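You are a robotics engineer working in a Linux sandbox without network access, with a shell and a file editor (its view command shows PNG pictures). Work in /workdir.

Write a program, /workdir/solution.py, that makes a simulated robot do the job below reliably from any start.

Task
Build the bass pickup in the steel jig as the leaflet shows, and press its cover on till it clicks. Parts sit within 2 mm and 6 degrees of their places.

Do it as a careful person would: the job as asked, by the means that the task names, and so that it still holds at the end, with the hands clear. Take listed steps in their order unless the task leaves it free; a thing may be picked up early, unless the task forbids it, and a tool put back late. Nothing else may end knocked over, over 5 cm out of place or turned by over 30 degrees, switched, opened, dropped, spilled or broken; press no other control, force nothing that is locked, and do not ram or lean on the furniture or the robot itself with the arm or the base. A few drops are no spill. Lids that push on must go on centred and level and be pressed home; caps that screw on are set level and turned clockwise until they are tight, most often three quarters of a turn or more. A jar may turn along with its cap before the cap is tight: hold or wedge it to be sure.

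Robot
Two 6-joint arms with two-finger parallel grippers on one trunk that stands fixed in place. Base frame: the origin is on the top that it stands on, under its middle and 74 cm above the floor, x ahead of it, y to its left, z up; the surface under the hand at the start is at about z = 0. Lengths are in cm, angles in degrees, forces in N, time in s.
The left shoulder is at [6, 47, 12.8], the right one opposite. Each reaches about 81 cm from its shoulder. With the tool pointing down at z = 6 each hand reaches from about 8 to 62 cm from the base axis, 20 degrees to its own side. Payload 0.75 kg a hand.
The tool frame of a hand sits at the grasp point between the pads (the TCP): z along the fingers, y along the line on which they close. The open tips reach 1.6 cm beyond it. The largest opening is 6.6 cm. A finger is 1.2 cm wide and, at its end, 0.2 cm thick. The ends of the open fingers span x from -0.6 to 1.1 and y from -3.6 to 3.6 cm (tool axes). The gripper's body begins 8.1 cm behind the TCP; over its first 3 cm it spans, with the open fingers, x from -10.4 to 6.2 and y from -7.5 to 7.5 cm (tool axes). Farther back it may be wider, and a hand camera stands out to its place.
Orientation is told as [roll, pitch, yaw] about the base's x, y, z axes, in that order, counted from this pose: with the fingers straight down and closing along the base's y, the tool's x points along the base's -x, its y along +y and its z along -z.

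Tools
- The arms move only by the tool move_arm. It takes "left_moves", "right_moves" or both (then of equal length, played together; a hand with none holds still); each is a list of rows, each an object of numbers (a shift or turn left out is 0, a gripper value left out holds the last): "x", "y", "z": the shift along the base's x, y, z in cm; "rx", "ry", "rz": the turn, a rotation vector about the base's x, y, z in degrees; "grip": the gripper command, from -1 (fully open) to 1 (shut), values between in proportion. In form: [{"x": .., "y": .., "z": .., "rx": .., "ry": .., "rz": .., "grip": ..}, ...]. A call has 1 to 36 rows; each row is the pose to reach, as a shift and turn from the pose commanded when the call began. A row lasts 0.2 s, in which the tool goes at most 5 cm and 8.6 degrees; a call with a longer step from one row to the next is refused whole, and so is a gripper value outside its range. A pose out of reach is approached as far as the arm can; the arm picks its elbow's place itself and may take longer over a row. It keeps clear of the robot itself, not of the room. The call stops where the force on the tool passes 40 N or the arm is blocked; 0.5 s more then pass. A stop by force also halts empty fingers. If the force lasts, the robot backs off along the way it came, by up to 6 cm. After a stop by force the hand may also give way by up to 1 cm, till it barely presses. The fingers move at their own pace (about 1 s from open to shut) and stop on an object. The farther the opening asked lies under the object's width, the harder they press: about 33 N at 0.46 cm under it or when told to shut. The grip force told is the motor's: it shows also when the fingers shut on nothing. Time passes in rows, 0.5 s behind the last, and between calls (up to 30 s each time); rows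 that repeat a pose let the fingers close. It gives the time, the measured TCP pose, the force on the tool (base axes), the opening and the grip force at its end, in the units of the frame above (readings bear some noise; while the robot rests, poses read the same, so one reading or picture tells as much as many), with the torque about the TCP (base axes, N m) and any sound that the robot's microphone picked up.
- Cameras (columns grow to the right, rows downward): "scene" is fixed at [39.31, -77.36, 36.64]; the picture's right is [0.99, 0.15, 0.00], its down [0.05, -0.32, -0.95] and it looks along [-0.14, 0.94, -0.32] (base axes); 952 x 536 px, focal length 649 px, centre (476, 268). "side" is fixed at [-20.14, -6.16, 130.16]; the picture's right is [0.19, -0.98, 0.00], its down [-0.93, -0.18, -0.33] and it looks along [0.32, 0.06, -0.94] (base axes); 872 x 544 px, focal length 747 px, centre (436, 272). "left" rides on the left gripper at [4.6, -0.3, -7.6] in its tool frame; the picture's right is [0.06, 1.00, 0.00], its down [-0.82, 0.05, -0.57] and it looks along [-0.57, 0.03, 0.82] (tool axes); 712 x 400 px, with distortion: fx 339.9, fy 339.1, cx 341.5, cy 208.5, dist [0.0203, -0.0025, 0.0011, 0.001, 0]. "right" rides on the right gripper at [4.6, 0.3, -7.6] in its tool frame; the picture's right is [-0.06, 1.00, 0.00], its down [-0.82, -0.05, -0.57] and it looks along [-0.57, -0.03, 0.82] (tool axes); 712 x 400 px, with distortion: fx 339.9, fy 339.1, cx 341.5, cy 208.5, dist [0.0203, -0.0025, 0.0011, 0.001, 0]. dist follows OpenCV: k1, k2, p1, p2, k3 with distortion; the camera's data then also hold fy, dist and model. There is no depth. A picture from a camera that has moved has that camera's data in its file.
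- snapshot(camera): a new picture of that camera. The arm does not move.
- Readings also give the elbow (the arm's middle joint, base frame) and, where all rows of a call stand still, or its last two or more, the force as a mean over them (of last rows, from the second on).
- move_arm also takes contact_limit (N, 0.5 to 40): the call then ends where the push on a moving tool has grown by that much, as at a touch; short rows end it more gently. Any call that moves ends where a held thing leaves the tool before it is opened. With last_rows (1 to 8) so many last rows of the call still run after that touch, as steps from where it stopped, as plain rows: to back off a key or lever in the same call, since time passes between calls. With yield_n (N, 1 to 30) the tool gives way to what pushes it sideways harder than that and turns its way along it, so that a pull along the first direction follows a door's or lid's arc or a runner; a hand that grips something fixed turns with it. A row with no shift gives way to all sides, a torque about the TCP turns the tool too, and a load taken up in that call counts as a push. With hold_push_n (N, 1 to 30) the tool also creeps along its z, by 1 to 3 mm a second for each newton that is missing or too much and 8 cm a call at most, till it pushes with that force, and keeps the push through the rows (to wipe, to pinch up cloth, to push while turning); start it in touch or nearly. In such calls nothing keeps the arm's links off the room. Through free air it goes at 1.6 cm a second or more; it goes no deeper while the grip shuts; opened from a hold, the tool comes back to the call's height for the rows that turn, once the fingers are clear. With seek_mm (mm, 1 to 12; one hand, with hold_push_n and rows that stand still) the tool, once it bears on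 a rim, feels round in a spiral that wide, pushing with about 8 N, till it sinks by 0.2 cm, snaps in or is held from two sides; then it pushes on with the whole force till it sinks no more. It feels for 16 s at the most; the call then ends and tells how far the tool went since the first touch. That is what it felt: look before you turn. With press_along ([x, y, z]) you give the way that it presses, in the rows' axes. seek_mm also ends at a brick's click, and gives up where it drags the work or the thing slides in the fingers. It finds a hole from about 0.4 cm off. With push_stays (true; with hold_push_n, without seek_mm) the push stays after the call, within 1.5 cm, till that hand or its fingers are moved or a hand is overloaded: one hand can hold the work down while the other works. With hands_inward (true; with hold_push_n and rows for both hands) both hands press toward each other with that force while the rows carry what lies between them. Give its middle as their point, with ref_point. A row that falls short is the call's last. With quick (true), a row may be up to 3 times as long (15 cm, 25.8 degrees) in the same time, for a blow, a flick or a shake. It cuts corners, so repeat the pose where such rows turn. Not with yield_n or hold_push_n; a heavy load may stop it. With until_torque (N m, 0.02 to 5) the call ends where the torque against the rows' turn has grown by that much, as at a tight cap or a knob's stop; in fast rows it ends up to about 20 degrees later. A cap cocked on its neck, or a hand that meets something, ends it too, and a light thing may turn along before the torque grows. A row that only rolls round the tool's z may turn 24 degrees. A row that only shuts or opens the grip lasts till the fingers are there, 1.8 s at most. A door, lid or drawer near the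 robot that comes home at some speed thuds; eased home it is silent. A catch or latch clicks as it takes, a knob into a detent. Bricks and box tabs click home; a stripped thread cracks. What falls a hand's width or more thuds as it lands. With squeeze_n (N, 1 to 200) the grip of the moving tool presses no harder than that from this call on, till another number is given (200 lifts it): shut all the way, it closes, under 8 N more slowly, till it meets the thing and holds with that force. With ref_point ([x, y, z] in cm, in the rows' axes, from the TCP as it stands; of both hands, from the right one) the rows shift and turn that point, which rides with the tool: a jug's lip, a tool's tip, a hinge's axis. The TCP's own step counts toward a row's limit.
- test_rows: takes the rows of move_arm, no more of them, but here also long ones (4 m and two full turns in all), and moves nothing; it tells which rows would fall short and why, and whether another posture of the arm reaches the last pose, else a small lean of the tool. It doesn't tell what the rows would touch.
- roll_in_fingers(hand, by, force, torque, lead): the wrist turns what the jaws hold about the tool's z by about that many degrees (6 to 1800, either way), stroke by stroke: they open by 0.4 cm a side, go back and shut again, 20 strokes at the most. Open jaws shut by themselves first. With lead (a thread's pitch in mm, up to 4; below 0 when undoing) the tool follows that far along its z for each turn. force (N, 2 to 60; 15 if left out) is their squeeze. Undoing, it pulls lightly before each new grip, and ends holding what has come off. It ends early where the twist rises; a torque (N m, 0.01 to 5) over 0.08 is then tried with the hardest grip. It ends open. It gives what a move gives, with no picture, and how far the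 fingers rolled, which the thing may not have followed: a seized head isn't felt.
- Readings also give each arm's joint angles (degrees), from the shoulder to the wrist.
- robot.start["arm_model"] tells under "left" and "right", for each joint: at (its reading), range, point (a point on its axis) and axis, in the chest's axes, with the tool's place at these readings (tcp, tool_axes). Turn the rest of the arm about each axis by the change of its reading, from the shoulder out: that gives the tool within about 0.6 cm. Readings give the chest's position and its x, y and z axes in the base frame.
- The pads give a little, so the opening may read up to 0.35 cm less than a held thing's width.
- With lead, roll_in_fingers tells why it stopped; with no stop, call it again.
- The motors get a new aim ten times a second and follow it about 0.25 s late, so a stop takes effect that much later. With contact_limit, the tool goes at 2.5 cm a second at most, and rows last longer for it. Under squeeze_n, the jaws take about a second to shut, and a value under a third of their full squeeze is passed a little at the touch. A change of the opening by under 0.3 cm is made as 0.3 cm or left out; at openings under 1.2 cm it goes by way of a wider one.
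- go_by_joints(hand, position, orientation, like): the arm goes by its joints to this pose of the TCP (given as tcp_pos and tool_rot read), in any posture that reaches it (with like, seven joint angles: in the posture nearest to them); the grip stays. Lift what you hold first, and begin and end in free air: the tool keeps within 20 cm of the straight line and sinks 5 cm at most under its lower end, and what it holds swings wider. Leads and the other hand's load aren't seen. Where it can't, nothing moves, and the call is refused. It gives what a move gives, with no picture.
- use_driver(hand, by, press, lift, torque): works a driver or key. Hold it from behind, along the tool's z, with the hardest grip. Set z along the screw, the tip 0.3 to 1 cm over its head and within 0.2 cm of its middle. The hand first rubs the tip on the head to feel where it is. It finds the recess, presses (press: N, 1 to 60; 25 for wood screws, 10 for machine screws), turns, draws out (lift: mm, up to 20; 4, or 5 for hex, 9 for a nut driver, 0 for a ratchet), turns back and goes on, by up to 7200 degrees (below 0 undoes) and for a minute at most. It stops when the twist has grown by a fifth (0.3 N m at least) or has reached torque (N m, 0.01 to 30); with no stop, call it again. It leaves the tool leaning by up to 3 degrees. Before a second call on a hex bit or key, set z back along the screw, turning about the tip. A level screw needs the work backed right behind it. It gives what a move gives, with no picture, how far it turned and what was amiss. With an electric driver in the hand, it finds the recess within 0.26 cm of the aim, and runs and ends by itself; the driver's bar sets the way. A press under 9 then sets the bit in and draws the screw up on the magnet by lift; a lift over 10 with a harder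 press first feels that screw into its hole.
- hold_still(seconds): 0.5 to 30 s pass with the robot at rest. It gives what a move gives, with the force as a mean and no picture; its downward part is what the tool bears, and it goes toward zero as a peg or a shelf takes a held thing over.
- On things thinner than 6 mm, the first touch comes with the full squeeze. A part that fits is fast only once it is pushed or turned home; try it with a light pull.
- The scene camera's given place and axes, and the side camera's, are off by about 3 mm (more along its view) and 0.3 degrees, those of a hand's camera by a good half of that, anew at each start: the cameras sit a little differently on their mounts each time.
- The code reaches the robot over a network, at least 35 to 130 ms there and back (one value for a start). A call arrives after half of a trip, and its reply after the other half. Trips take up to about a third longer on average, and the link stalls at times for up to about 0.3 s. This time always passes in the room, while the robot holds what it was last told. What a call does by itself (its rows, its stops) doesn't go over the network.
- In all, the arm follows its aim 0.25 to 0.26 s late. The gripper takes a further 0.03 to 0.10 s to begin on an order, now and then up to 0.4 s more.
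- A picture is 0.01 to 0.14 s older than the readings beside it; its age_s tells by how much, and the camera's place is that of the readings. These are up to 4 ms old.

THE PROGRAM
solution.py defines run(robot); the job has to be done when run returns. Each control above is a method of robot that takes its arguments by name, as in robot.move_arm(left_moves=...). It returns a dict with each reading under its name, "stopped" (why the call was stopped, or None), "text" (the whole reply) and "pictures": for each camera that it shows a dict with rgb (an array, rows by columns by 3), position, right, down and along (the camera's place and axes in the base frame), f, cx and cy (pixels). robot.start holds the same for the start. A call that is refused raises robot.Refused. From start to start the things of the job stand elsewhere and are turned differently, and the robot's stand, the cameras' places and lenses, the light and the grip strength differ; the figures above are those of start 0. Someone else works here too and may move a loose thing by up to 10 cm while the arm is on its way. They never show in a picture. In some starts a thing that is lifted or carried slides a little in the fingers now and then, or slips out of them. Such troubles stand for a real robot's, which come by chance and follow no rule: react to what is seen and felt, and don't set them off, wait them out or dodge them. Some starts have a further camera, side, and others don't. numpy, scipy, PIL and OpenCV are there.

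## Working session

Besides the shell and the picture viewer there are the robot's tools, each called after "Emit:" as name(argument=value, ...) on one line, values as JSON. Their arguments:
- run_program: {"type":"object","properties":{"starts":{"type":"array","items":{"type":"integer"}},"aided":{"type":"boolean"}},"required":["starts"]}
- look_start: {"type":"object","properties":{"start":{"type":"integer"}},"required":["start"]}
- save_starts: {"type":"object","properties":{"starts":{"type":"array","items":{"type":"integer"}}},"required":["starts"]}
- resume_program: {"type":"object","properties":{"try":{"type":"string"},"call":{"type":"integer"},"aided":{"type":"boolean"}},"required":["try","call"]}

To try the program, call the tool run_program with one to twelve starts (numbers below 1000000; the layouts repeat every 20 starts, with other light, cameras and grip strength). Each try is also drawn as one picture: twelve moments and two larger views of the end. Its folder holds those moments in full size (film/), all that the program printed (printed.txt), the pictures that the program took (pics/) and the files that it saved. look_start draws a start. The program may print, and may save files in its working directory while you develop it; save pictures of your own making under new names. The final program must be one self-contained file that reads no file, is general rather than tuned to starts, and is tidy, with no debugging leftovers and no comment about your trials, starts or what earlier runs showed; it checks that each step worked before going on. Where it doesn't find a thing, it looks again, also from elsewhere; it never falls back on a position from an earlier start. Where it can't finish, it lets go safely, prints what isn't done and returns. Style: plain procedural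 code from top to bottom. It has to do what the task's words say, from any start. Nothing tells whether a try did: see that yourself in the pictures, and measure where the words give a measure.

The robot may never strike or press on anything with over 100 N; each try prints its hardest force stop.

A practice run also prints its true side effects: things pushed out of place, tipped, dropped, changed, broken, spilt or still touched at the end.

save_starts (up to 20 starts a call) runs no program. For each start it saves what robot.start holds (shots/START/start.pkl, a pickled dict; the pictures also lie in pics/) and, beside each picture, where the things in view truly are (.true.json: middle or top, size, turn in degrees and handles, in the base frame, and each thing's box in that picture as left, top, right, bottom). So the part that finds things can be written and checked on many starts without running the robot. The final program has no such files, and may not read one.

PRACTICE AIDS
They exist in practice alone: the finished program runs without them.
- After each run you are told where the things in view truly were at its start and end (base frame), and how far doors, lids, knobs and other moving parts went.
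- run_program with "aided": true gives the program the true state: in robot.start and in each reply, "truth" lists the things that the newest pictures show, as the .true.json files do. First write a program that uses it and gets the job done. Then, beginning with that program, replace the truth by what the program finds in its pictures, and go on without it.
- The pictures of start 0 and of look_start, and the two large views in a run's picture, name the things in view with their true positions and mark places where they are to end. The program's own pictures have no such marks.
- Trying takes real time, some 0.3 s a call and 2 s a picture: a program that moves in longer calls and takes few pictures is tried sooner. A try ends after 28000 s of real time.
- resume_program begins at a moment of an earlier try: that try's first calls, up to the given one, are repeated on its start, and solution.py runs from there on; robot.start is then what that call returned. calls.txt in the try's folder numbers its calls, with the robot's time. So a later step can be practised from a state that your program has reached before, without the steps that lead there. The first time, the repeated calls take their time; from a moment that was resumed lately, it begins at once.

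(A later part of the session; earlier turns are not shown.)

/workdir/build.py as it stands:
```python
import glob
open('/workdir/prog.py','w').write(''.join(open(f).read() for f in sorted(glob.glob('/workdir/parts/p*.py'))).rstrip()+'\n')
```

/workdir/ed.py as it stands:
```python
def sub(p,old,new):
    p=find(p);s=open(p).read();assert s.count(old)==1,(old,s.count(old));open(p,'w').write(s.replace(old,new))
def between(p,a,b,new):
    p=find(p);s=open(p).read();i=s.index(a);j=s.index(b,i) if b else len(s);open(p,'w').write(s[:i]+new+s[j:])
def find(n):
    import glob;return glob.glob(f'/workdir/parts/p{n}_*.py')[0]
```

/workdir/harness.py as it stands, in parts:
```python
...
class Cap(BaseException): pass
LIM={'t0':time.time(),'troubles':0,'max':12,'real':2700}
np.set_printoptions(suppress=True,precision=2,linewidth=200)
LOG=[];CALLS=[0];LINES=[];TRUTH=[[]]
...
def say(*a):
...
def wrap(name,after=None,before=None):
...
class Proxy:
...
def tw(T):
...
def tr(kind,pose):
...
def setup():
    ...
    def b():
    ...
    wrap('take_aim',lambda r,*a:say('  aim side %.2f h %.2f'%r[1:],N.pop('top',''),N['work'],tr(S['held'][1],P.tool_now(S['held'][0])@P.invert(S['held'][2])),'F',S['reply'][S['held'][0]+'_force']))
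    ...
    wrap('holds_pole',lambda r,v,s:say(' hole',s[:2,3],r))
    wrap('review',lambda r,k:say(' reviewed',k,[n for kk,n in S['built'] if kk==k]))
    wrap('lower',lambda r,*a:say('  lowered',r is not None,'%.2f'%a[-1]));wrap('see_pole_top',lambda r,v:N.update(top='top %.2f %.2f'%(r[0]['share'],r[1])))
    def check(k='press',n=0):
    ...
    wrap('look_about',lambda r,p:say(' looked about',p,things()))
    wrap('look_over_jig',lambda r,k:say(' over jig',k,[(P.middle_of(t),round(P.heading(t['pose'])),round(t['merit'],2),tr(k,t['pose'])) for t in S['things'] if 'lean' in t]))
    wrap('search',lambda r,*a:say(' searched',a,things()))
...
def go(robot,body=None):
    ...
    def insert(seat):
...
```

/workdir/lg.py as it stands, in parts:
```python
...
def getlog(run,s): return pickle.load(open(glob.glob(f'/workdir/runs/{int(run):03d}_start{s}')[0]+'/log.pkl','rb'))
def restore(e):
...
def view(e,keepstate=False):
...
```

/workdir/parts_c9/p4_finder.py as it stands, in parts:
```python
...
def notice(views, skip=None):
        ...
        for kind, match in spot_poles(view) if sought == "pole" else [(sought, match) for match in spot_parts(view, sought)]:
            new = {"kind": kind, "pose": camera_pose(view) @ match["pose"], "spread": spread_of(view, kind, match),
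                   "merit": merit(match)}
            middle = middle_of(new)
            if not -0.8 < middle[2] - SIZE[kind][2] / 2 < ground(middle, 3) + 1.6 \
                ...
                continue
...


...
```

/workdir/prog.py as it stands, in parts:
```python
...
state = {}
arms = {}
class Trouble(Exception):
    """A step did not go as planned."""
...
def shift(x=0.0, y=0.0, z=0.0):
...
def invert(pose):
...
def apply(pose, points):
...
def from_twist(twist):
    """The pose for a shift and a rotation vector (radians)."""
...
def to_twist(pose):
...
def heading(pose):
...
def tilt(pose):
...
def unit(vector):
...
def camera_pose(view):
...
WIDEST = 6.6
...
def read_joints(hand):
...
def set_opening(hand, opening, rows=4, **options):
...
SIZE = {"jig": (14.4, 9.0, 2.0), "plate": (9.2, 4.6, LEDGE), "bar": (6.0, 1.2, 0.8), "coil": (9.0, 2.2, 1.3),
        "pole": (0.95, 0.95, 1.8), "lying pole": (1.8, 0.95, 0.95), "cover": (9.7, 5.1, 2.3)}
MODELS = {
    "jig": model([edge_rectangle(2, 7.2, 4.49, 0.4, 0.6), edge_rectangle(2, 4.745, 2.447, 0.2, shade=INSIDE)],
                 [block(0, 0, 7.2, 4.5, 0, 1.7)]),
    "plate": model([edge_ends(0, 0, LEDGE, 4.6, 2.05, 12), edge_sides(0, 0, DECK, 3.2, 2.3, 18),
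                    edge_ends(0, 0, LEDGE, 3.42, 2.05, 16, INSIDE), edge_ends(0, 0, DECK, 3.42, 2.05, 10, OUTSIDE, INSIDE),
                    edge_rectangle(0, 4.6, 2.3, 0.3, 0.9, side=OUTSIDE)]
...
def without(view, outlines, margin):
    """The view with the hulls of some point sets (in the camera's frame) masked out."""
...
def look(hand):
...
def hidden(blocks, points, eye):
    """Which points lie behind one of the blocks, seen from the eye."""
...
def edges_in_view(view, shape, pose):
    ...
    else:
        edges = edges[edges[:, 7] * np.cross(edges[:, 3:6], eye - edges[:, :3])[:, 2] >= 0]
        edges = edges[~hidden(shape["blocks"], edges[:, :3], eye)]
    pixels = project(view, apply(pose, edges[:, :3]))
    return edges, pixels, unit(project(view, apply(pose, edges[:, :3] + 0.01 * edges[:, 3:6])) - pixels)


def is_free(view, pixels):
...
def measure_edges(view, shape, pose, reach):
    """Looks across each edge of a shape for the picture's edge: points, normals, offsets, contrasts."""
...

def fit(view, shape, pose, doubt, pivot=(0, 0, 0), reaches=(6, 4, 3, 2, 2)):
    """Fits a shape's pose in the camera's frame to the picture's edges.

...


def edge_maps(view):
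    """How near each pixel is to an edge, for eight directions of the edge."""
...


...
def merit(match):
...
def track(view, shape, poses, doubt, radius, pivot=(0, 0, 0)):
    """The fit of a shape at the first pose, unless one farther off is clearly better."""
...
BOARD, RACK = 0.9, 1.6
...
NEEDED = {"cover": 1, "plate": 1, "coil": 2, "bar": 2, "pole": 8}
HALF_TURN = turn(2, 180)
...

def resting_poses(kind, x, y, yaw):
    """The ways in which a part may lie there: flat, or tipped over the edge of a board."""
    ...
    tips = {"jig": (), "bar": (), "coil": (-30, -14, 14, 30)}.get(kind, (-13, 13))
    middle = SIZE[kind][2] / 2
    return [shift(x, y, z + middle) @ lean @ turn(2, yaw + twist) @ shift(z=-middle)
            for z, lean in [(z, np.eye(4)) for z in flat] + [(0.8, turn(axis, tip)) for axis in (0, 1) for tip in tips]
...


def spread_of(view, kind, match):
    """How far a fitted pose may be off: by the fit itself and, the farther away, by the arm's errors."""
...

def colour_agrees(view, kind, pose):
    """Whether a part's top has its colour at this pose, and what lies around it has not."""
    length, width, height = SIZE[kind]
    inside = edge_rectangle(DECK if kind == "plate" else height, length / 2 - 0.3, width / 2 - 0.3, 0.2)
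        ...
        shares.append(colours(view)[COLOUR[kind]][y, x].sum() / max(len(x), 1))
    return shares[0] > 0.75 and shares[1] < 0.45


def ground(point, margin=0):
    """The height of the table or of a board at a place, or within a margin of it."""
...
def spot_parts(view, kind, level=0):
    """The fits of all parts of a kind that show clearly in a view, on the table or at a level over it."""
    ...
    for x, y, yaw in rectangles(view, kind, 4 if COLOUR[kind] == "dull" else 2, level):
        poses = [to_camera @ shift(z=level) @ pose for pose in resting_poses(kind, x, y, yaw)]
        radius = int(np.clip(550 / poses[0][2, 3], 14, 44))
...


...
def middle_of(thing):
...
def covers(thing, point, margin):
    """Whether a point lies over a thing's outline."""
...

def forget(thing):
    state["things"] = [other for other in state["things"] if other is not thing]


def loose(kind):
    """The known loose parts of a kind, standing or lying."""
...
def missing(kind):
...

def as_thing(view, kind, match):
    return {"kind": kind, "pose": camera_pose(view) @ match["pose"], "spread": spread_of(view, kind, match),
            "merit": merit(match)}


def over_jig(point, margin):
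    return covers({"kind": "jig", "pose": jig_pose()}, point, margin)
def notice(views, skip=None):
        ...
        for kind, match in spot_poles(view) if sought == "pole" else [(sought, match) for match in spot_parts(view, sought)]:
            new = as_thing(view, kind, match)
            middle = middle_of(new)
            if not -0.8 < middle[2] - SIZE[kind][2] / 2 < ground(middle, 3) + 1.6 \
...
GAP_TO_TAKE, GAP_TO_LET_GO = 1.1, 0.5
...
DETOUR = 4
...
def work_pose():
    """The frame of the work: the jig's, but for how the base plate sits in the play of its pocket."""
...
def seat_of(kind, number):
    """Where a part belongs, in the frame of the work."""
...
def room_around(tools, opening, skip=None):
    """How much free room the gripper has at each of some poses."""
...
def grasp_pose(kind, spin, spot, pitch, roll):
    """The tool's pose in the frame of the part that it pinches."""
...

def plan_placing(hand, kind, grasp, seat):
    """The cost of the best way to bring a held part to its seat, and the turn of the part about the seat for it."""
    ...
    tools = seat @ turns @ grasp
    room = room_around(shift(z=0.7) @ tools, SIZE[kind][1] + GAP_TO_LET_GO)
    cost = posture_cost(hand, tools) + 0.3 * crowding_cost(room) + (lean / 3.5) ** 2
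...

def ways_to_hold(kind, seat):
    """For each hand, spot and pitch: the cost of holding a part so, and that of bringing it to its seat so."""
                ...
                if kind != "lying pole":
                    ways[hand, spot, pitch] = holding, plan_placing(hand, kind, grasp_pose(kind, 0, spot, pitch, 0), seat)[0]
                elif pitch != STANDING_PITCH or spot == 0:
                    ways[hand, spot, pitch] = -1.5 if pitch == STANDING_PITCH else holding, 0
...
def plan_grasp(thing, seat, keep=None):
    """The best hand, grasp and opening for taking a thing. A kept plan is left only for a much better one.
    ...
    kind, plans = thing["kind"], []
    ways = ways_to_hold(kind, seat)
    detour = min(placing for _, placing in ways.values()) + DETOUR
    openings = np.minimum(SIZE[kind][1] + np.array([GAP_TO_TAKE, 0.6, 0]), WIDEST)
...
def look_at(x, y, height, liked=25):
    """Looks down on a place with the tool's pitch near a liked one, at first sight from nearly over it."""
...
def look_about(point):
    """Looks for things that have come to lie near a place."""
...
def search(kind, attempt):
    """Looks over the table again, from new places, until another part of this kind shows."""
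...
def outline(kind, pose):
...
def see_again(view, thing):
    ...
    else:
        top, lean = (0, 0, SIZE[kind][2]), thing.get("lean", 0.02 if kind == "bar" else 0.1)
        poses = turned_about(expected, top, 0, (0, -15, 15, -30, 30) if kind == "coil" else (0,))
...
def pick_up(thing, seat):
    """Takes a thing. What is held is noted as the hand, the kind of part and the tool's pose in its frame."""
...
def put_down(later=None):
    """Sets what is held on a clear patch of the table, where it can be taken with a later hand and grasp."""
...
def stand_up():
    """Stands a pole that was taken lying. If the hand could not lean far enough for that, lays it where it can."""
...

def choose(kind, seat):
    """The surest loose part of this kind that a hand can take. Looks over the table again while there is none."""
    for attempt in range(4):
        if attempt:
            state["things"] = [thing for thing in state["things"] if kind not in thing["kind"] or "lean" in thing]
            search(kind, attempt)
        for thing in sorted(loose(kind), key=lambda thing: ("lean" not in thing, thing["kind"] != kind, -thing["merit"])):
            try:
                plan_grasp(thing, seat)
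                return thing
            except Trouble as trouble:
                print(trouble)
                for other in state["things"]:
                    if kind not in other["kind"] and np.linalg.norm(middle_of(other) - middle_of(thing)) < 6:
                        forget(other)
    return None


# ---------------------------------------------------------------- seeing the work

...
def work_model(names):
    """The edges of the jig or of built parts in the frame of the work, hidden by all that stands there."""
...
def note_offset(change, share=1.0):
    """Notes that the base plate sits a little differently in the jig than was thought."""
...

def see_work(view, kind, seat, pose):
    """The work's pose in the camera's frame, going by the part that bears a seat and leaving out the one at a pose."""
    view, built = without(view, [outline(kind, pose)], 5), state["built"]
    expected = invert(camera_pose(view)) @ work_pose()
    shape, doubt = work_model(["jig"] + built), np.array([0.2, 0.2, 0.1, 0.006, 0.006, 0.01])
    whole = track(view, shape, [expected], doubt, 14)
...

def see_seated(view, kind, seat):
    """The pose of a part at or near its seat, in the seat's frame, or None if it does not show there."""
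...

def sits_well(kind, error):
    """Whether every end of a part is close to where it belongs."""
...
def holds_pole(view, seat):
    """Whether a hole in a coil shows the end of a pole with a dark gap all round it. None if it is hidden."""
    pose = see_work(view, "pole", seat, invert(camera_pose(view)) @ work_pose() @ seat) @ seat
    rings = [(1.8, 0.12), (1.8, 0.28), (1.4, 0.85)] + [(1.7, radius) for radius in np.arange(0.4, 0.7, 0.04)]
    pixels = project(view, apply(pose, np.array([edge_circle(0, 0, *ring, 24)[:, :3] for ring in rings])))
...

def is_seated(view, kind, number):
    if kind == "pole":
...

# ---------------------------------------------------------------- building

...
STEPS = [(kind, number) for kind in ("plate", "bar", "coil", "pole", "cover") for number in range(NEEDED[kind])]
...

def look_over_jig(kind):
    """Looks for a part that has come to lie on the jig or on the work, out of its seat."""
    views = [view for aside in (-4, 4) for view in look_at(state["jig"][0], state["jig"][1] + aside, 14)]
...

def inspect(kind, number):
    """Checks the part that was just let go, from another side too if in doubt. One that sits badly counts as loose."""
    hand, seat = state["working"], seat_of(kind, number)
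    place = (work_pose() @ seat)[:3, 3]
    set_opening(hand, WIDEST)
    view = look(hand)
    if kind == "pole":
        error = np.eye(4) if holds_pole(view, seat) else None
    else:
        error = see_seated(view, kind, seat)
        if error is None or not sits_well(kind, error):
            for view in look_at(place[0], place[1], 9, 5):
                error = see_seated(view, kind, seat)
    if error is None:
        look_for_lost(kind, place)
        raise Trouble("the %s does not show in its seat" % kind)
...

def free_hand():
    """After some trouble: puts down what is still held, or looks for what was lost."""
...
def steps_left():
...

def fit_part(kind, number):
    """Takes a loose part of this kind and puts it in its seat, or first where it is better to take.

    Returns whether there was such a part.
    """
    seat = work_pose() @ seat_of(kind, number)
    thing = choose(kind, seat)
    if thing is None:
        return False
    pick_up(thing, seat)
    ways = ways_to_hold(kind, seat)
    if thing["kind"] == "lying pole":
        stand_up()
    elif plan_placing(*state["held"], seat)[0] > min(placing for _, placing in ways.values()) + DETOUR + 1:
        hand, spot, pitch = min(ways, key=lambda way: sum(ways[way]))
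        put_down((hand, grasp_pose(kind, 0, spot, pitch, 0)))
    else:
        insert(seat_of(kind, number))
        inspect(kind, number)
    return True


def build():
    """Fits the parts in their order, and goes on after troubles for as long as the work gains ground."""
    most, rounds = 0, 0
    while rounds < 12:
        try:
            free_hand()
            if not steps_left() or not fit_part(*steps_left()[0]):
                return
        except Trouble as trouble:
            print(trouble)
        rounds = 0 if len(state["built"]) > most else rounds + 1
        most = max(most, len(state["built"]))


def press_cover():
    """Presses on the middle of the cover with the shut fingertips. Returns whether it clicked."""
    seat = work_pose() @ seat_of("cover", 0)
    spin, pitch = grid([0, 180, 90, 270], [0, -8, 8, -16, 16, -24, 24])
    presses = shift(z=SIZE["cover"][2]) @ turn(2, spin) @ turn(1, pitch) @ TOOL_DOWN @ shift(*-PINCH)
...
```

```bash
cd /workdir; cat > e6.py <<'E'
from ed import *
sub(5,'def plan_placing(hand, kind, grasp, seat):','def plan_placing(hand, kind, grasp, seat, skip=None):')
sub(5,'room = room_around(shift(z=0.7) @ tools, SIZE[kind][1] + GAP_TO_LET_GO)','room = room_around(shift(z=0.7) @ tools, SIZE[kind][1] + GAP_TO_LET_GO, skip)')
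sub(5,'def ways_to_hold(kind, seat):','def ways_to_hold(kind, seat, skip=None):')
sub(5,'''                    ways[hand, spot, pitch] = holding, plan_placing(hand, kind, grasp_pose(kind, 0, spot, pitch, 0), seat)[0]
''','''                    placing = plan_placing(hand, kind, grasp_pose(kind, 0, spot, pitch, 0), seat, skip)[0]
                    ways[hand, spot, pitch] = holding, placing
''')
sub(5,'''    ways = ways_to_hold(kind, seat)
    detour''','''    ways = ways_to_hold(kind, seat, thing)
    detour''')
between(3,'def fit(view, shape, pose, doubt','def edge_maps','''def edge_slopes(view, shape, pose, reach):
    """For each edge point in view: how its offset in the picture changes with the pose, that offset, and its contrast."""
    points, normal, offset, contrast = measure_edges(view, shape, pose, reach)
    seen = apply(pose, points)
    pull = normal * view["focal"] / seen[:, 2:]
    pull = np.c_[pull, -(pull * seen[:, :2]).sum(1) / seen[:, 2]] @ pose[:3, :3]
    return np.c_[pull, np.cross(points, pull), offset, contrast]


def fit(view, shape, pose, doubt, pivot=(0, 0, 0), reaches=(6, 4, 3, 2, 2), others=()):
    """Fits a shape's pose in the camera's frame to the edges in a view, and in others given with their camera's offset.

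    doubt is the likely error of the given pose, as a twist about a pivot in the shape's frame. The result
    tells the pose, how many edge points were in view and which share of them the pictures bear out.
    """
    expected, lever = pose, np.eye(6)
    lever[:3, 3:] = np.cross(np.eye(3), pivot).T
    prior = lever.T @ np.diag(1 / np.square(doubt)) @ lever
    for reach in reaches:
        rows = np.vstack([edge_slopes(each, shape, frame @ pose, reach) for each, frame in [(view, np.eye(4)), *others]])
        slope, offset, contrast = rows[:, :6], rows[:, 6], rows[:, 7]
        step, astray = np.zeros(6), to_twist(invert(expected) @ pose)
        for scale in (0.5 * reach, 0.3 * reach, max(0.2 * reach, 0.5)):
            weight = np.minimum(contrast / 0.15, 1) / (1 + ((offset - slope @ step) / scale) ** 2) ** 2
            knowledge = (slope.T * weight) @ slope + prior
            step = np.linalg.solve(knowledge, slope.T @ (weight * offset) - prior @ astray)
        pose = pose @ from_twist(step)
    agree = np.minimum(contrast / 0.05, 1) * (abs(offset - slope @ step) < 0.8)
    return {"pose": pose, "count": len(rows), "share": agree.sum() / max(len(rows), 1), "knowledge": knowledge}


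''')
E
python3 e6.py; python3 build.py; cat > t58.py <<'E'
from lg import *
import time
P=prog;S=P.state
def truth(e,kind):
    T=e['truth'];T=T['things'] if isinstance(T,dict) else T
    return [(t['centre'],t.get('tilt'),t.get('yaw',t.get('turn'))) for t in T if t['name']=={'bar':'ferrite bar','plate':'base plate','coil':'wound coil','cover':'pickup cover'}[kind] and np.hypot(*(np.array(t['centre'][:2])-S['jig'][:2]))<12]
for s,ks,kind in ((0,(43,44,45,46),'bar'),(1,(40,41),'bar'),(5,(45,46,47),'bar'),(7,(45,46),'bar'),(9,(41,42,43,44),'bar')):
    L=getlog(42,s)
    for k in ks:
        v=view(L[k])
        for lv in (1,2.2):
            for m in P.spot_parts(v,kind,lv):
                t=P.as_thing(v,kind,m);print(s,k,lv,P.middle_of(t),'tilt %.0f'%P.tilt(t['pose']),'%.2f/%d'%(m['share'],m['count']))
    print('  true',truth(L[ks[0]],kind),S['jig'],P.camera_pose(v)[:3,3])
E
python3 t58.py
```

```text
0 43 1 [28.53  3.72  2.86] tilt 10 0.98/61
0 43 2.2 [28.36  3.2   4.34] tilt 11 0.95/60
0 44 1 [28.6   3.64  2.5 ] tilt 3 1.00/50
0 44 2.2 [35.09 12.69  2.36] tilt 19 0.73/54
0 46 1 [28.68  3.53  2.09] tilt 4 1.00/63
0 46 1 [26.64 24.03  1.62] tilt 3 0.98/65
0 46 2.2 [26.65 23.6   2.13] tilt 2 0.96/50
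0 46 2.2 [28.67  3.55  2.2 ] tilt 4 1.00/66
  true [([28.9, 3.6, 2.8], 8, -90.0)] [29.75  3.1  89.57] [26.77  6.86 22.72]
1 40 1 [24.    8.56  2.82] tilt 7 0.95/65
1 40 2.2 [24.01  8.57  2.74] tilt 9 0.94/65
1 41 1 [24.12  8.49  2.4 ] tilt 5 1.00/65
  true [([23.9, 8.5, 2.8], 8, 89.0)] [25.12  7.96 90.58] [22.26  9.54 19.59]
5 45 1 [29.34 -1.55  2.86] tilt 6 0.88/65
5 45 2.2 [29.34 -1.55  2.86] tilt 6 0.88/65
5 46 1 [29.55 -1.58  2.49] tilt 4 0.97/65
5 46 2.2 [26.55  8.64  4.73] tilt 2 0.74/58
5 47 1 [29.38 -1.64  2.24] tilt 4 1.00/65
5 47 2.2 [29.3  -1.63  2.45] tilt 8 0.92/65
5 47 2.2 [37.54 10.64  3.54] tilt 3 0.79/58
  true [([28.9, -1.2, 2.8], 8, -92.0)] [30.51 -2.4  89.3 ] [28.14 -0.32 22.9 ]
7 45 1 [28.2   8.23  2.66] tilt 8 1.00/65
7 45 2.2 [28.04  7.99  4.  ] tilt 4 0.98/65
7 46 1 [28.31  8.23  2.56] tilt 9 1.00/65
7 46 2.2 [28.2   8.22  2.58] tilt 8 1.00/65
  true [([28.8, 8.2, 2.6], 4, -90.0)] [29.44  8.01 89.32] [26.26  9.6  19.65]
9 44 1 [16.65 18.73  1.63] tilt 2 1.00/54
9 44 1 [24.04  6.12  1.86] tilt 10 0.88/65
9 44 1 [16.54 10.02  1.52] tilt 5 0.78/65
9 44 1 [19.29 11.35  1.69] tilt 8 0.77/69
9 44 2.2 [23.87  5.9   3.14] tilt 7 0.89/59
9 44 2.2 [16.61 18.79  1.26] tilt 12 0.98/54
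9 44 2.2 [16.68 18.68  1.76] tilt 1 0.96/69
9 44 2.2 [17.27 10.18  4.19] tilt 5 0.72/69
  true [([24.4, 6.0, 1.9], 33, -90.0)] [24.68 -1.91 90.32] [20.72  9.63 24.62]
```

```bash
cd /workdir; cat > e6.py <<'E'
from ed import *
sub(3,'''        edges = edges[~hidden(shape["blocks"], edges[:, :3], eye)]
''','''        edges = edges[~hidden(shape["blocks"], edges[:, :3], eye)]
    if "screen" in view:
        camera, blocks = view["screen"]
        edges = edges[~hidden(blocks, apply(camera @ pose, edges[:, :3]), camera[:3, 3])]
''')
between(4,'def resting_poses','    middle = SIZE[kind][2] / 2','''def resting_poses(kind, x, y, yaw, level):
    """The ways in which a part may lie there: flat, or tipped over an edge."""
    flat = {"jig": (0,), "bar": (0, BOARD, RACK)}.get(kind, (0, BOARD))
    tips = (-30, -14, 14, 30) if level or kind == "coil" else () if kind in ("jig", "bar") else (-13, 13)
''')
sub(4,'''    return [shift(x, y, z + middle) @ lean''','''    return [shift(x, y, level + z + middle) @ lean''')
sub(4,'''[to_camera @ shift(z=level) @ pose for pose in resting_poses(kind, x, y, yaw)]''','''[to_camera @ pose for pose in resting_poses(kind, x, y, yaw, level)]''')
sub(4,'''def colour_agrees(view, kind, pose):
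    """Whether a part's top has its colour at this pose, and what lies around it has not."""
''','''def colour_shares(view, kind, pose):
    """How much of a part's top has its colour at this pose, and how much of what lies around it."""
''')
sub(4,'''    return shares[0] > 0.75 and shares[1] < 0.45
''','''    return shares
''')
sub(4,'''        if match["share"] > (0.72 if kind == "bar" else 0.62) and match["count"] > 0.35 * len(MODELS[kind]["edges"]) \\
                and colour_agrees(view, kind, match["pose"]):
''','''        inside, around = colour_shares(view, kind, match["pose"])
        if match["share"] > (0.72 if kind == "bar" else 0.62) and match["count"] > 0.35 * len(MODELS[kind]["edges"]) \\
                and inside > 0.75 and around < (0.7 if level else 0.45):
''')
sub(4,'''def as_thing(view, kind, match):
    return {"kind": kind, "pose": camera_pose(view) @ match["pose"], "spread": spread_of(view, kind, match),
            "merit": merit(match)}


''','')
sub(4,'''            new = as_thing(view, kind, match)
''','''            new = {"kind": kind, "pose": camera_pose(view) @ match["pose"], "spread": spread_of(view, kind, match),
                   "merit": merit(match)}
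''')
sub(7,'''thing.get("lean", 0.02 if kind == "bar" else 0.1)''','''0.02 if kind == "bar" else 0.1''')
sub(7,'''    forget(thing)
    look_about(middle_of(thing))
''','''    forget(thing)
    arms[hand]["refused"].append(read_joints(hand))
    look_for_lost(thing["kind"].split()[-1], middle_of(thing))
''')
between(7,'def choose(kind, seat):','# ---------------------------------------------------------------- seeing the work','''def choose(kind, seat):
    """The surest loose part of this kind that a hand can take, if any. One that lies on the jig has to go first."""
    things = [thing for thing in loose(kind) if "astray" in thing] or loose(kind)
    for thing in sorted(things, key=lambda thing: (thing["kind"] != kind, -thing["merit"])):
        try:
            plan_grasp(thing, seat)
            return thing
        except Trouble as trouble:
            print(trouble)
            for other in state["things"]:
                if kind not in other["kind"] and np.linalg.norm(middle_of(other) - middle_of(thing)) < 6:
                    forget(other)
    return None


''')
sub(7,'''def see_work(view, kind, seat, pose):
    """The work's pose in the camera's frame, going by the part that bears a seat and leaving out the one at a pose."""
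    view, built = without(view, [outline(kind, pose)], 5), state["built"]
    expected = invert(camera_pose(view)) @ work_pose()
''','''def see_work(view, kind, seat, held=None):
    """The work's pose in the camera's frame, going by the part that bears a seat. The seat's own part is left out."""
    expected, built = invert(camera_pose(view)) @ work_pose(), state["built"]
    view = without(view, [outline(kind, expected @ seat if held is None else held)], 5)
''')
between(7,'def see_seated(view','def sits_well','''def screened(view, kind, seat):
    """The view with its camera's pose in the frame of the work, and with the blocks there that hide edges."""
    return dict(view, screen=(invert(see_work(view, kind, seat)), work_model(["jig"])["blocks"]))


def see_seated(view, kind, seat):
    """The pose of a part at or near its seat, in the seat's frame, or None if it does not show there."""
    view, top = screened(view, kind, seat), (0, 0, SIZE[kind][2])
    expected = invert(view["screen"][0]) @ seat
    level = fit(view, MODELS[kind], expected, [0.08, 0.08, 0.03, 0.005, 0.005, 0.015], top)
    match = track(view, MODELS[kind], [expected], [0.3, 0.3, 0.3, 0.06, 0.06, 0.06], 20, top)
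    if merit(level) > 0.9 * merit(match):
        match = level
    return invert(expected) @ match["pose"] if match["share"] > 0.55 else None


def see_astray(views, kind, seats):
    """The pose in the work's frame of a part on the jig that is not yet built in, fitted to several views at once."""
    views, top = [screened(view, kind, seats[0]) for view in views], (0, 0, SIZE[kind][2])
    cameras = [view["screen"][0] for view in views]
    guesses = seats + [camera @ shift(*step * unit(match["pose"][:3, 3])) @ match["pose"]
                       for view, camera in zip(views, cameras) for level in (1, 2.5) for match in spot_parts(view, kind, level)
                       for step in np.arange(-1.5, 1.6, 0.5)]
    built = [apply(seat_of(*step), [top]) for step in state["built"] if step[0] == kind]
    others = [(view, invert(camera) @ cameras[0]) for view, camera in zip(views, cameras)][1:]
    fits = [fit(views[0], MODELS[kind], invert(cameras[0]) @ guess, [0.4, 0.4, 0.4, 0.15, 0.15, 0.1], top, others=others)
            for guess in guesses if over_jig((work_pose() @ guess)[:3, 3], 2.5)]
    for match in sorted(fits, key=lambda match: -merit(match)):
        pose = cameras[0] @ match["pose"]
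        coloured = [colour_shares(view, kind, invert(camera) @ pose)[0] for view, camera in zip(views, cameras)]
        if match["share"] > 0.6 and np.median(coloured) > 0.6 \\
                and all(np.linalg.norm(apply(pose, [top]) - other) > 0.8 for other in built):
            return pose
    return None


''')
sub(7,'''    pose = see_work(view, "pole", seat, invert(camera_pose(view)) @ work_pose() @ seat) @ seat
''','''    pose = see_work(view, "pole", seat) @ seat
''')
between(7,'def is_seated(view','# ---------------------------------------------------------------- building','''def note_built(kind, number, error):
    if kind == "plate":
        note_offset(error)
    state["built"].append((kind, number))


def review_poles():
    """Looks down on the work and, where two views agree, corrects the list of built poles."""
    doubted = [("pole", number) for number in range(NEEDED["pole"])]
    for aside in (-2, 2):
        views = look_at(state["jig"][0], state["jig"][1] + aside, 11)
        doubted = [step for step in doubted for view in views
                   if holds_pole(view, seat_of(*step)) == (step not in state["built"])]
        if not doubted:
            return
    state["built"] = [step for step in STEPS if (step in state["built"]) != (step in doubted)]


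def look_over_jig(kind):
    """Looks for a part that has come to lie on the jig. It counts as built if it sits well, and else as loose."""
    if kind == "pole":
        return review_poles()
    seats = {number: seat_of(kind, number) for number in range(NEEDED[kind]) if (kind, number) not in state["built"]}
    views = [view for aside, liked in ((-4, 25), (4, 25), (0, -5))
             for view in look_at(state["jig"][0], state["jig"][1] + aside, 14, liked)]
    pose = see_astray(views, kind, list(seats.values())) if views else None
    if pose is None:
        return
    pose = pose if pose[0, 0] > 0 else pose @ HALF_TURN
    for number, seat in seats.items():
        if sits_well(kind, invert(seat) @ pose):
            return note_built(kind, number, invert(seat) @ pose)
    thing = {"kind": kind, "pose": work_pose() @ pose, "spread": np.diag([0.1] * 3 + [0.03] * 3) ** 2, "merit": 1, "astray": True}
    state["things"] = [other for other in state["things"] if other["kind"] != kind or not covers(thing, middle_of(other), 0.3)]
    state["things"].append(thing)


def look_for_lost(kind, place):
    if over_jig(place, 7):
        look_over_jig(kind)
    look_about(place)


''')
between(7,'def look_over_jig(kind):\n    """Looks for a part that has come to lie on the jig or','def free_hand','''def inspect(kind, number):
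    """Checks the part that was just let go. In doubt, the jig is looked over from several sides."""
    hand, seat = state["working"], seat_of(kind, number)
    set_opening(hand, WIDEST)
    view = look(hand)
    error = (np.eye(4) if holds_pole(view, seat) else None) if kind == "pole" else see_seated(view, kind, seat)
    if error is not None and sits_well(kind, error):
        note_built(kind, number, error)
    if (kind, number) not in state["built"] or (kind == "pole" and not missing(kind)):
        look_over_jig(kind)
    if (kind, number) not in state["built"]:
        raise Trouble("the %s does not sit in its seat" % kind)


''')
between(7,'def fit_part(kind','def press_cover','''def fit_part(kind, number):
    """Takes a loose part of this kind and puts it in its seat, or first where it is better to take.

    Returns whether there was such a part.
    """
    seat = work_pose() @ seat_of(kind, number)
    thing = choose(kind, seat)
    if thing is None:
        return False
    pick_up(thing, seat)
    ways = ways_to_hold(kind, seat)
    if thing["kind"] == "lying pole":
        stand_up()
    elif plan_placing(*state["held"], seat)[0] > min(placing for _, placing in ways.values()) + DETOUR + 1:
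        hand, spot, pitch = min(ways, key=lambda way: sum(ways[way]))
        put_down((hand, grasp_pose(kind, 0, spot, pitch, 0)))
    else:
        insert(seat_of(kind, number))
        inspect(kind, number)
    return True


def look_again(kind, attempt):
    """Starts afresh on the parts of a kind: first on the jig, then all over the table."""
    state["things"] = [thing for thing in state["things"] if kind not in thing["kind"]]
    look_over_jig(kind)
    if missing(kind) and not loose(kind):
        search(kind, attempt)


def build():
    """Fits the parts in their order, and goes on after troubles for as long as the work gains ground."""
    most, rounds, searches = 0, 0, 0
    while rounds < 14:
        try:
            free_hand()
            if not steps_left():
                return
            kind, number = steps_left()[0]
            if not fit_part(kind, number):
                searches += 1
                if searches > 3:
                    return
                look_again(kind, searches)
        except Trouble as trouble:
            print(trouble)
        rounds += 1
        if len(state["built"]) > most:
            most, rounds, searches = len(state["built"]), 0, 0


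''')
E
python3 e6.py; python3 build.py; grep -n "lean\"\|is_seated\|review(" parts/*.py; python3 - <<'E'
s=open('/workdir/harness.py').read()
s=s.replace("if 'lean' in t]))","if 'astray' in t],[n for kk,n in S['built'] if kk==k]))")
s=s.replace("    wrap('review',lambda r,k:say(' reviewed',k,[n for kk,n in S['built'] if kk==k]))\n","    wrap('see_astray',lambda r,v,k,s:(r is not None and [LOG[-len(v)+i].__setitem__('fits',[('astray',k,P.invert(P.camera_pose(w))@P.work_pose()@r)]) for i,w in enumerate(v)],say(' astray',k,None if r is None else tw(r),b(),'' if r is None else tr(k,P.work_pose()@r))),clr)\n")
open('/workdir/harness.py','w').write(s)
E
cat > t58.py <<'E'
from lg import *
import time
P=prog;S=P.state
def truth(e,kind):
    T=e['truth'];T=T['things'] if isinstance(T,dict) else T
    return [(t['centre'],t.get('tilt'),t.get('yaw',t.get('turn'))) for t in T if t['name']=={'bar':'ferrite bar','plate':'base plate','coil':'wound coil','cover':'pickup cover'}[kind] and np.hypot(*(np.array(t['centre'][:2])-S['jig'][:2]))<12]
for s,ks,kind in ((0,(43,44,45,46),'bar'),(1,(40,41),'bar'),(5,(45,46,47),'bar'),(7,(45,46),'bar'),(9,(41,42,43,44),'bar'),(3,(26,27,28),'plate'),(5,(32,33,34),'plate'),(9,(26,27,28),'plate'),(1,(26,27,28),'plate')):
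    L=getlog(42,s);vs=[view(L[k]) for k in ks];restore(L[ks[0]]);t=time.time()
    r=P.see_astray(vs,kind,[P.seat_of(kind,n) for n in range(P.NEEDED[kind])])
    if r is not None: w=P.work_pose()@r;print(s,P.apply(w,[[0,0,0.9 if kind=='plate' else 0.4]]),'tilt %.0f yaw %.0f'%(P.tilt(w),P.heading(w)),P.to_twist(r))
    print(s,'  true',truth(L[ks[0]],kind),S['jig'],'%.1fs'%(time.time()-t))
E
python3 t58.py
```

```text
0 [[28.55  3.69  2.86]] tilt 11 yaw 90 [ 0.67  1.27  2.47  0.11 -0.15  0.01]
0   true [([28.9, 3.6, 2.8], 8, -90.0)] [29.75  3.1  89.57] 6.7s
1 [[24.03  8.63  2.38]] tilt 17 yaw 90 [ 0.8   1.08  2.    0.03 -0.29 -0.  ]
1   true [([23.9, 8.5, 2.8], 8, 89.0)] [25.12  7.96 90.58] 3.5s
5 [[29.41 -1.66  2.79]] tilt 8 yaw 88 [ 0.78  1.1   2.39 -0.02 -0.14 -0.03]
5   true [([28.9, -1.2, 2.8], 8, -92.0)] [30.51 -2.4  89.3 ] 5.1s
7 [[28.17  8.22  2.62]] tilt 9 yaw 90 [ 0.21  1.27  2.23  0.14 -0.07  0.01]
7   true [([28.8, 8.2, 2.6], 4, -90.0)] [29.44  8.01 89.32] 3.5s
9 [[24.07  6.13  1.86]] tilt 34 yaw 89 [ 7.84  0.52  1.53 -0.07  0.6  -0.  ]
9   true [([24.4, 6.0, 1.9], 33, -90.0)] [24.68 -1.91 90.32] 6.3s
3 [[19.97  3.08  3.04]] tilt 0 yaw 89 [ 0.21 -0.38  2.14  0.   -0.   -0.01]
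3   true [([20.4, 3.2, 2.9], 0, 89.0)] [19.58  2.88 89.34] 3.9s
5 [[32.24 -0.75  2.95]] tilt 0 yaw 86 [ 1.68 -1.71  2.05  0.   -0.01 -0.06]
5   true [([31.7, -0.3, 2.9], 0, 86.0)] [30.51 -2.4  89.3 ] 3.9s
9 [[27.36  2.86  2.94]] tilt 0 yaw 71 [ 4.75 -2.7   2.05 -0.01 -0.   -0.33]
9   true [([27.7, 2.7, 2.9], 0, 71.0)] [24.68 -1.91 90.32] 4.2s
1 [[32.48 11.17  1.06]] tilt 0 yaw 96 [ 3.14 -7.38  0.16  0.01 -0.    0.09]
1   true [([32.4, 11.1, 0.9], 0, -85.0)] [25.12  7.96 90.58] 3.5s/workdir/prog.py:664: RuntimeWarning: invalid value encountered in divide
  score = (maps[direction[:, None], moved[..., 1], moved[..., 0]] * free).sum(0) / (free.sum(0) + 0.2 * len(pixels))
```

```bash
cd /workdir; cat > e6.py <<'E'
from ed import *
sub(3,'(free.sum(0) + 0.2 * len(pixels))','(free.sum(0) + 0.2 * len(pixels) + 0.1)')
E
python3 e6.py; python3 build.py; sed -i "s/'max':12/'max':14/" harness.py
```

```text
(no output)
```

Emit:
run_program(starts=[0,1,3,5,7,9], aided=true)

```text
start 0: the program ran to its end; ended at 583 s after 275 calls; force stops 0; side effects: none; picture: runs/043_start0/film.png
truly, at the start (base frame, cm): base plate middle [40.8, 23.5, 1.8], turned -90.0 degrees; ferrite bar middle [22.2, 23.5, 2.0], turned -90.0 degrees; wound coil middle [37.5, 13.8, 1.2], turned 6.0 degrees; ferrite bar middle [26.8, 23.5, 2.0], turned -90.0 degrees; wound coil middle [22.9, 32.6, 1.5], turned -70.0 degrees; pole piece middle [40.9, -21.9, 1.8], turned 163.0 degrees; pole piece middle [17.4, -20.8, 0.9], turned 127.0 degrees; pole piece middle [16.8, -24.7, 0.9], turned 5.0 degrees; pole piece middle [18.6, -32.4, 0.9], turned 89.0 degrees; pole piece middle [42.5, -15.5, 1.8], turned -98.0 degrees; pole piece middle [35.4, -20.3, 1.8], turned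 56.0 degrees; pole piece middle [34.4, -25.7, 1.8], turned -50.0 degrees; pole piece middle [34.0, -13.7, 1.8], turned -93.0 degrees; pickup cover middle [42.7, -8.5, 2.0], turned -91.0 degrees; pole board middle [32.8, -17.5, 0.7], turned -90.0 degrees; steel pickup jig middle [30.0, 3.0, 1.0], turned -90.0 degrees
truly, at the end (base frame, cm): base plate middle [30.0, 3.0, 2.6], turned -90.0 degrees; ferrite bar middle [31.2, 3.0, 2.4], turned -90.0 degrees; wound coil middle [28.8, 3.0, 3.5], turned 90.0 degrees; ferrite bar middle [28.9, 3.0, 2.4], turned -90.0 degrees; wound coil middle [31.3, 23.8, 2.0], turned -113.0 degrees; pole piece middle [40.9, -21.9, 1.8], turned 163.0 degrees; pole piece middle [17.4, -20.8, 0.9], turned 127.0 degrees; pole piece middle [16.8, -24.7, 0.9], turned 5.0 degrees; pole piece middle [18.6, -32.4, 0.9], turned 89.0 degrees; pole piece middle [42.5, -15.5, 1.8], turned -98.0 degrees; pole piece middle [35.4, -20.3, 1.8], turned 56.0 degrees; pole piece middle [34.4, -25.7, 1.8], turned -50.0 degrees; pole piece middle [34.0, -13.7, 1.8], turned -93.0 degrees; pickup cover middle [42.7, -8.5, 2.0], turned -91.0 degrees; coil board middle [32.0, 23.5, 0.8], turned -90.0 degrees; pole board middle [32.8, -17.5, 0.7], turned -90.0 degrees
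dropped the plate
dropped the bar
dropped the bar
the left arm was stopped: stopped in row 11 (left hand): the held thing left the tool; the commanded pose is now the measured one
neither hand can take the coil where it lies
neither hand can take the coil where it lies
neither hand can take the coil where it lies
Not done: coil 2, pressing the cover home.
end t 582.7 real 468 built 4 calls 275 pics 92

start 1: the program ran to its end; ended at 239 s after 111 calls; force stops 0; side effects: none; picture: runs/043_start1/film.png
truly, at the start (base frame, cm): base plate middle [35.4, 33.1, 1.8], turned 113.0 degrees; ferrite bar middle [17.9, 28.8, 2.0], turned -95.0 degrees; wound coil middle [26.7, 20.9, 1.6], turned 157.0 degrees; ferrite bar middle [22.5, 28.4, 2.0], turned -95.0 degrees; wound coil middle [23.3, 36.8, 1.6], turned -26.0 degrees; pole piece middle [19.9, -8.0, 1.8], turned -95.0 degrees; pole piece middle [11.1, -21.6, 0.9], turned 111.0 degrees; pole piece middle [19.6, -24.3, 0.9], turned -69.0 degrees; pole piece middle [19.4, -10.5, 1.8], turned -78.0 degrees; pole piece middle [27.4, -19.3, 1.8], turned 25.0 degrees; pole piece middle [26.8, -7.2, 1.8], turned 146.0 degrees; pole piece middle [21.8, -20.4, 1.8], turned 143.0 degrees; pole piece middle [36.0, -4.6, 1.8], turned -51.0 degrees; pickup cover middle [38.5, -20.1, 1.9], turned -34.0 degrees; leaflet middle [52.6, 12.9, 13.3], turned -90.0 degrees; coil board middle [27.7, 28.0, 0.8], turned -95.0 degrees
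truly, at the end (base frame, cm): base plate middle [32.4, 11.5, 0.9], turned -86.0 degrees; ferrite bar middle [17.9, 28.8, 2.0], turned -95.0 degrees; wound coil middle [26.7, 20.9, 1.6], turned 157.0 degrees; ferrite bar middle [22.5, 28.4, 2.0], turned -95.0 degrees; wound coil middle [23.3, 36.8, 1.6], turned -26.0 degrees; pole piece middle [19.9, -8.0, 1.8], turned -95.0 degrees; pole piece middle [11.1, -21.6, 0.9], turned 111.0 degrees; pole piece middle [19.6, -24.3, 0.9], turned -69.0 degrees; pole piece middle [19.4, -10.5, 1.8], turned -78.0 degrees; pole piece middle [27.4, -19.3, 1.8], turned 25.0 degrees; pole piece middle [26.8, -7.2, 1.8], turned 146.0 degrees; pole piece middle [21.8, -20.4, 1.8], turned 143.0 degrees; pole piece middle [36.0, -4.6, 1.8], turned -51.0 degrees; pickup cover middle [38.5, -20.1, 1.9], turned -34.0 degrees; coil board middle [27.7, 28.0, 0.8], turned -95.0 degrees; pole board middle [27.0, -12.5, 0.7], turned -90.0 degrees
dropped the plate
neither hand can take the plate where it lies
neither hand can take the plate where it lies
neither hand can take the plate where it lies
neither hand can take the plate where it lies
neither hand can take the plate where it lies
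Not done: plate 1, bar 1, bar 2, coil 1, coil 2, pressing the cover home.
end t 239.4 real 195 built 0 calls 111 pics 41

start 3: the program ran to its end; ended at 616 s after 310 calls; force stops 0; side effects: none; picture: runs/043_start3/film.png
truly, at the start (base frame, cm): base plate middle [32.5, 32.3, 1.7], turned 58.0 degrees; ferrite bar middle [12.2, 23.5, 2.0], turned -90.0 degrees; wound coil middle [20.2, 23.5, 1.6], turned -90.0 degrees; ferrite bar middle [16.8, 23.5, 2.0], turned -90.0 degrees; wound coil middle [25.0, 23.5, 1.6], turned -90.0 degrees; pole piece middle [25.9, -10.9, 1.8], turned 54.0 degrees; pole piece middle [3.4, -21.8, 0.9], turned -176.0 degrees; pole piece middle [8.8, -18.9, 0.9], turned -172.0 degrees; pole piece middle [2.3, -28.8, 0.9], turned 8.0 degrees; pole piece middle [22.3, -24.7, 1.8], turned -62.0 degrees; pole piece middle [27.9, -7.2, 0.5], turned -1.0 degrees; pole piece middle [11.6, -9.5, 1.8], turned 22.0 degrees; pole piece middle [27.2, -25.1, 1.8], turned -106.0 degrees; pickup cover middle [33.6, -25.6, 1.8], turned 89.0 degrees; leaflet middle [47.5, 3.0, 13.3], turned -90.0 degrees; pole board middle [23.2, -16.6, 0.7], turned -91.0 degrees
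truly, at the end (base frame, cm): base plate middle [20.0, 3.0, 2.6], turned -90.0 degrees; ferrite bar middle [21.2, 2.9, 2.4], turned 90.0 degrees; wound coil middle [21.2, 2.9, 3.5], turned -90.0 degrees; ferrite bar middle [18.9, 2.9, 2.4], turned 90.0 degrees; wound coil middle [18.9, 3.0, 3.5], turned -90.0 degrees; pole piece middle [25.9, -10.9, 1.8], turned 54.0 degrees; pole piece middle [3.4, -21.8, 0.9], turned -176.0 degrees; pole piece middle [8.8, -18.9, 0.9], turned -172.0 degrees; pole piece middle [2.3, -28.8, 0.9], turned 8.0 degrees; pole piece middle [22.3, -24.7, 1.8], turned -62.0 degrees; pole piece middle [27.9, -7.2, 0.5], turned -1.0 degrees; pole piece middle [11.6, -9.5, 1.8], turned 22.0 degrees; pole piece middle [27.2, -25.1, 1.8], turned -106.0 degrees; pickup cover middle [33.6, -25.6, 1.8], turned 89.0 degrees; coil board middle [22.0, 23.5, 0.8], turned -90.0 degrees; pole board middle [23.2, -16.6, 0.7], turned -91.0 degrees
dropped the plate
dropped the bar
dropped the bar
dropped the coil
dropped the coil
Not done: pressing the cover home.
end t 616.1 real 493 built 5 calls 310 pics 94

start 5: the program ran to its end; ended at 674 s after 323 calls; force stops 0; side effects: none; picture: runs/043_start5/film.png
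truly, at the start (base frame, cm): base plate middle [43.4, 25.0, 1.8], turned 34.0 degrees; ferrite bar middle [22.2, 18.5, 2.0], turned -90.0 degrees; wound coil middle [26.3, 11.1, 1.6], turned 150.0 degrees; ferrite bar middle [26.8, 18.5, 2.0], turned -90.0 degrees; wound coil middle [38.1, 13.3, 1.6], turned 95.0 degrees; pole piece middle [25.8, -31.7, 0.9], turned -94.0 degrees; pole piece middle [24.3, -29.0, 1.8], turned 68.0 degrees; pole piece middle [16.2, -30.3, 0.9], turned -176.0 degrees; pole piece middle [23.6, -35.3, 0.9], turned -5.0 degrees; pole piece middle [26.3, -13.0, 0.9], turned -123.0 degrees; pole piece middle [32.8, -17.7, 1.8], turned 81.0 degrees; pole piece middle [33.5, -14.8, 1.8], turned 43.0 degrees; pole piece middle [31.4, -21.7, 1.8], turned -137.0 degrees; pickup cover middle [41.0, -27.8, 2.1], turned 0.0 degrees; steel pickup jig middle [30.0, -2.0, 1.0], turned -90.0 degrees; coil board middle [32.0, 18.5, 0.8], turned -90.0 degrees
truly, at the end (base frame, cm): base plate middle [30.0, -2.0, 2.6], turned 90.0 degrees; ferrite bar middle [28.9, -2.0, 2.4], turned -90.0 degrees; wound coil middle [31.2, -2.0, 3.5], turned 90.0 degrees; ferrite bar middle [31.2, -2.0, 2.4], turned 90.0 degrees; wound coil middle [28.9, -2.0, 3.5], turned -90.0 degrees; pole piece middle [25.8, -31.7, 0.9], turned -94.0 degrees; pole piece middle [24.3, -29.0, 1.8], turned 68.0 degrees; pole piece middle [16.2, -30.3, 0.9], turned -176.0 degrees; pole piece middle [23.6, -35.3, 0.9], turned -5.0 degrees; pole piece middle [26.3, -13.0, 0.9], turned -123.0 degrees; pole piece middle [32.8, -17.7, 1.8], turned 81.0 degrees; pole piece middle [33.5, -14.8, 1.8], turned 43.0 degrees; pole piece middle [31.4, -21.7, 1.8], turned -137.0 degrees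; pickup cover middle [41.0, -27.8, 2.1], turned 0.0 degrees; pole board middle [32.0, -22.5, 0.7], turned -90.0 degrees; coil board middle [32.0, 18.5, 0.8], turned -90.0 degrees
dropped the plate
dropped the bar
dropped the bar
the coil is not where it was
dropped the coil
dropped the coil
Not done: pressing the cover home.
end t 673.6 real 526 built 5 calls 323 pics 101

start 7: the program ran to its end; ended at 797 s after 409 calls; force stops 0; side effects: none; picture: runs/043_start7/film.png
truly, at the start (base frame, cm): base plate middle [42.5, 21.0, 1.8], turned 104.0 degrees; ferrite bar middle [22.2, 28.5, 2.0], turned -90.0 degrees; wound coil middle [30.2, 28.5, 1.6], turned -90.0 degrees; ferrite bar middle [26.8, 28.5, 2.0], turned -90.0 degrees; wound coil middle [40.7, 36.0, 1.6], turned 39.0 degrees; pole piece middle [28.5, -16.6, 1.8], turned -160.0 degrees; pole piece middle [18.7, -17.8, 0.5], turned -96.0 degrees; pole piece middle [25.7, -11.0, 1.8], turned -103.0 degrees; pole piece middle [14.9, -17.4, 0.9], turned 43.0 degrees; pole piece middle [33.6, -17.2, 1.8], turned -112.0 degrees; pole piece middle [20.3, -8.1, 1.8], turned 19.0 degrees; pole piece middle [37.6, -21.9, 0.5], turned 179.0 degrees; pole piece middle [26.9, -19.7, 1.8], turned -82.0 degrees; pickup cover middle [35.7, -8.7, 2.1], turned -143.0 degrees; steel pickup jig middle [30.0, 8.0, 1.0], turned -90.0 degrees; coil board middle [32.0, 28.5, 0.8], turned -90.0 degrees
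truly, at the end (base frame, cm): base plate middle [30.0, 8.0, 2.6], turned -90.0 degrees; ferrite bar middle [28.8, 8.0, 2.4], turned -90.0 degrees; wound coil middle [28.8, 8.0, 3.5], turned -90.0 degrees; ferrite bar middle [31.2, 8.0, 2.4], turned -90.0 degrees; wound coil middle [33.3, 9.0, 3.1], turned 90.0 degrees; pole piece middle [28.5, -16.6, 1.8], turned -160.0 degrees; pole piece middle [18.7, -17.8, 0.5], turned -96.0 degrees; pole piece middle [25.7, -11.0, 1.8], turned -103.0 degrees; pole piece middle [14.9, -17.4, 0.9], turned 43.0 degrees; pole piece middle [33.6, -17.2, 1.8], turned -112.0 degrees; pole piece middle [20.3, -8.1, 1.8], turned 19.0 degrees; pole piece middle [37.6, -21.9, 0.5], turned 179.0 degrees; pole piece middle [26.9, -19.7, 1.8], turned -82.0 degrees; pickup cover middle [35.7, -8.7, 2.1], turned -143.0 degrees; coil board middle [32.0, 28.5, 0.8], turned -90.0 degrees; pole board middle [32.4, -12.2, 0.7], turned -92.0 degrees
dropped the plate
dropped the bar
dropped the bar
the fingers missed the bar
dropped the coil
dropped the coil
neither hand can take the coil where it lies
Not done: coil 2, pressing the cover home.
end t 797.2 real 628 built 4 calls 409 pics 149

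start 9: the program ran to its end; ended at 617 s after 297 calls; force stops 0; side effects: none; picture: runs/043_start9/film.png
truly, at the start (base frame, cm): base plate middle [32.2, 25.3, 1.8], turned -4.0 degrees; ferrite bar middle [17.2, 18.5, 2.0], turned -90.0 degrees; wound coil middle [21.3, 28.0, 1.1], turned 0.0 degrees; ferrite bar middle [21.8, 18.5, 2.0], turned -90.0 degrees; wound coil middle [18.2, 11.0, 1.6], turned 25.0 degrees; pole piece middle [28.0, -12.9, 0.9], turned 77.0 degrees; pole piece middle [11.3, -20.7, 0.9], turned -59.0 degrees; pole piece middle [10.6, -25.1, 0.9], turned -22.0 degrees; pole piece middle [20.0, -35.1, 0.9], turned 32.0 degrees; pole piece middle [40.3, -14.2, 0.9], turned -160.0 degrees; pole piece middle [29.5, -29.7, 1.8], turned 11.0 degrees; pole piece middle [25.6, -30.2, 1.8], turned -87.0 degrees; pole piece middle [38.6, -28.5, 1.8], turned 141.0 degrees; pickup cover middle [29.9, -20.4, 2.1], turned -70.0 degrees; pole board middle [27.0, -22.5, 0.7], turned -90.0 degrees; leaflet middle [52.5, -2.0, 13.3], turned -90.0 degrees
truly, at the end (base frame, cm): base plate middle [25.0, -2.0, 2.6], turned 90.0 degrees; ferrite bar middle [26.1, -1.9, 2.4], turned -90.0 degrees; wound coil middle [23.8, -2.0, 3.5], turned -90.0 degrees; ferrite bar middle [23.8, -2.0, 2.4], turned 90.0 degrees; wound coil middle [26.1, -2.0, 3.5], turned 90.0 degrees; pole piece middle [28.0, -12.9, 0.9], turned 77.0 degrees; pole piece middle [11.3, -20.7, 0.9], turned -59.0 degrees; pole piece middle [10.6, -25.1, 0.9], turned -22.0 degrees; pole piece middle [20.0, -35.1, 0.9], turned 32.0 degrees; pole piece middle [40.3, -14.2, 0.9], turned -160.0 degrees; pole piece middle [29.5, -29.7, 1.8], turned 11.0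 degrees; pole piece middle [25.6, -30.2, 1.8], turned -87.0 degrees; pole piece middle [38.6, -28.5, 1.8], turned 141.0 degrees; pickup cover middle [29.9, -20.4, 2.1], turned -70.0 degrees; pole board middle [27.0, -22.5, 0.7], turned -90.0 degrees; coil board middle [27.0, 18.5, 0.8], turned -90.0 degrees
dropped the plate
dropped the bar
dropped the bar
dropped the coil
dropped the coil
Not done: pressing the cover home.
end t 616.5 real 492 built 5 calls 297 pics 92
```

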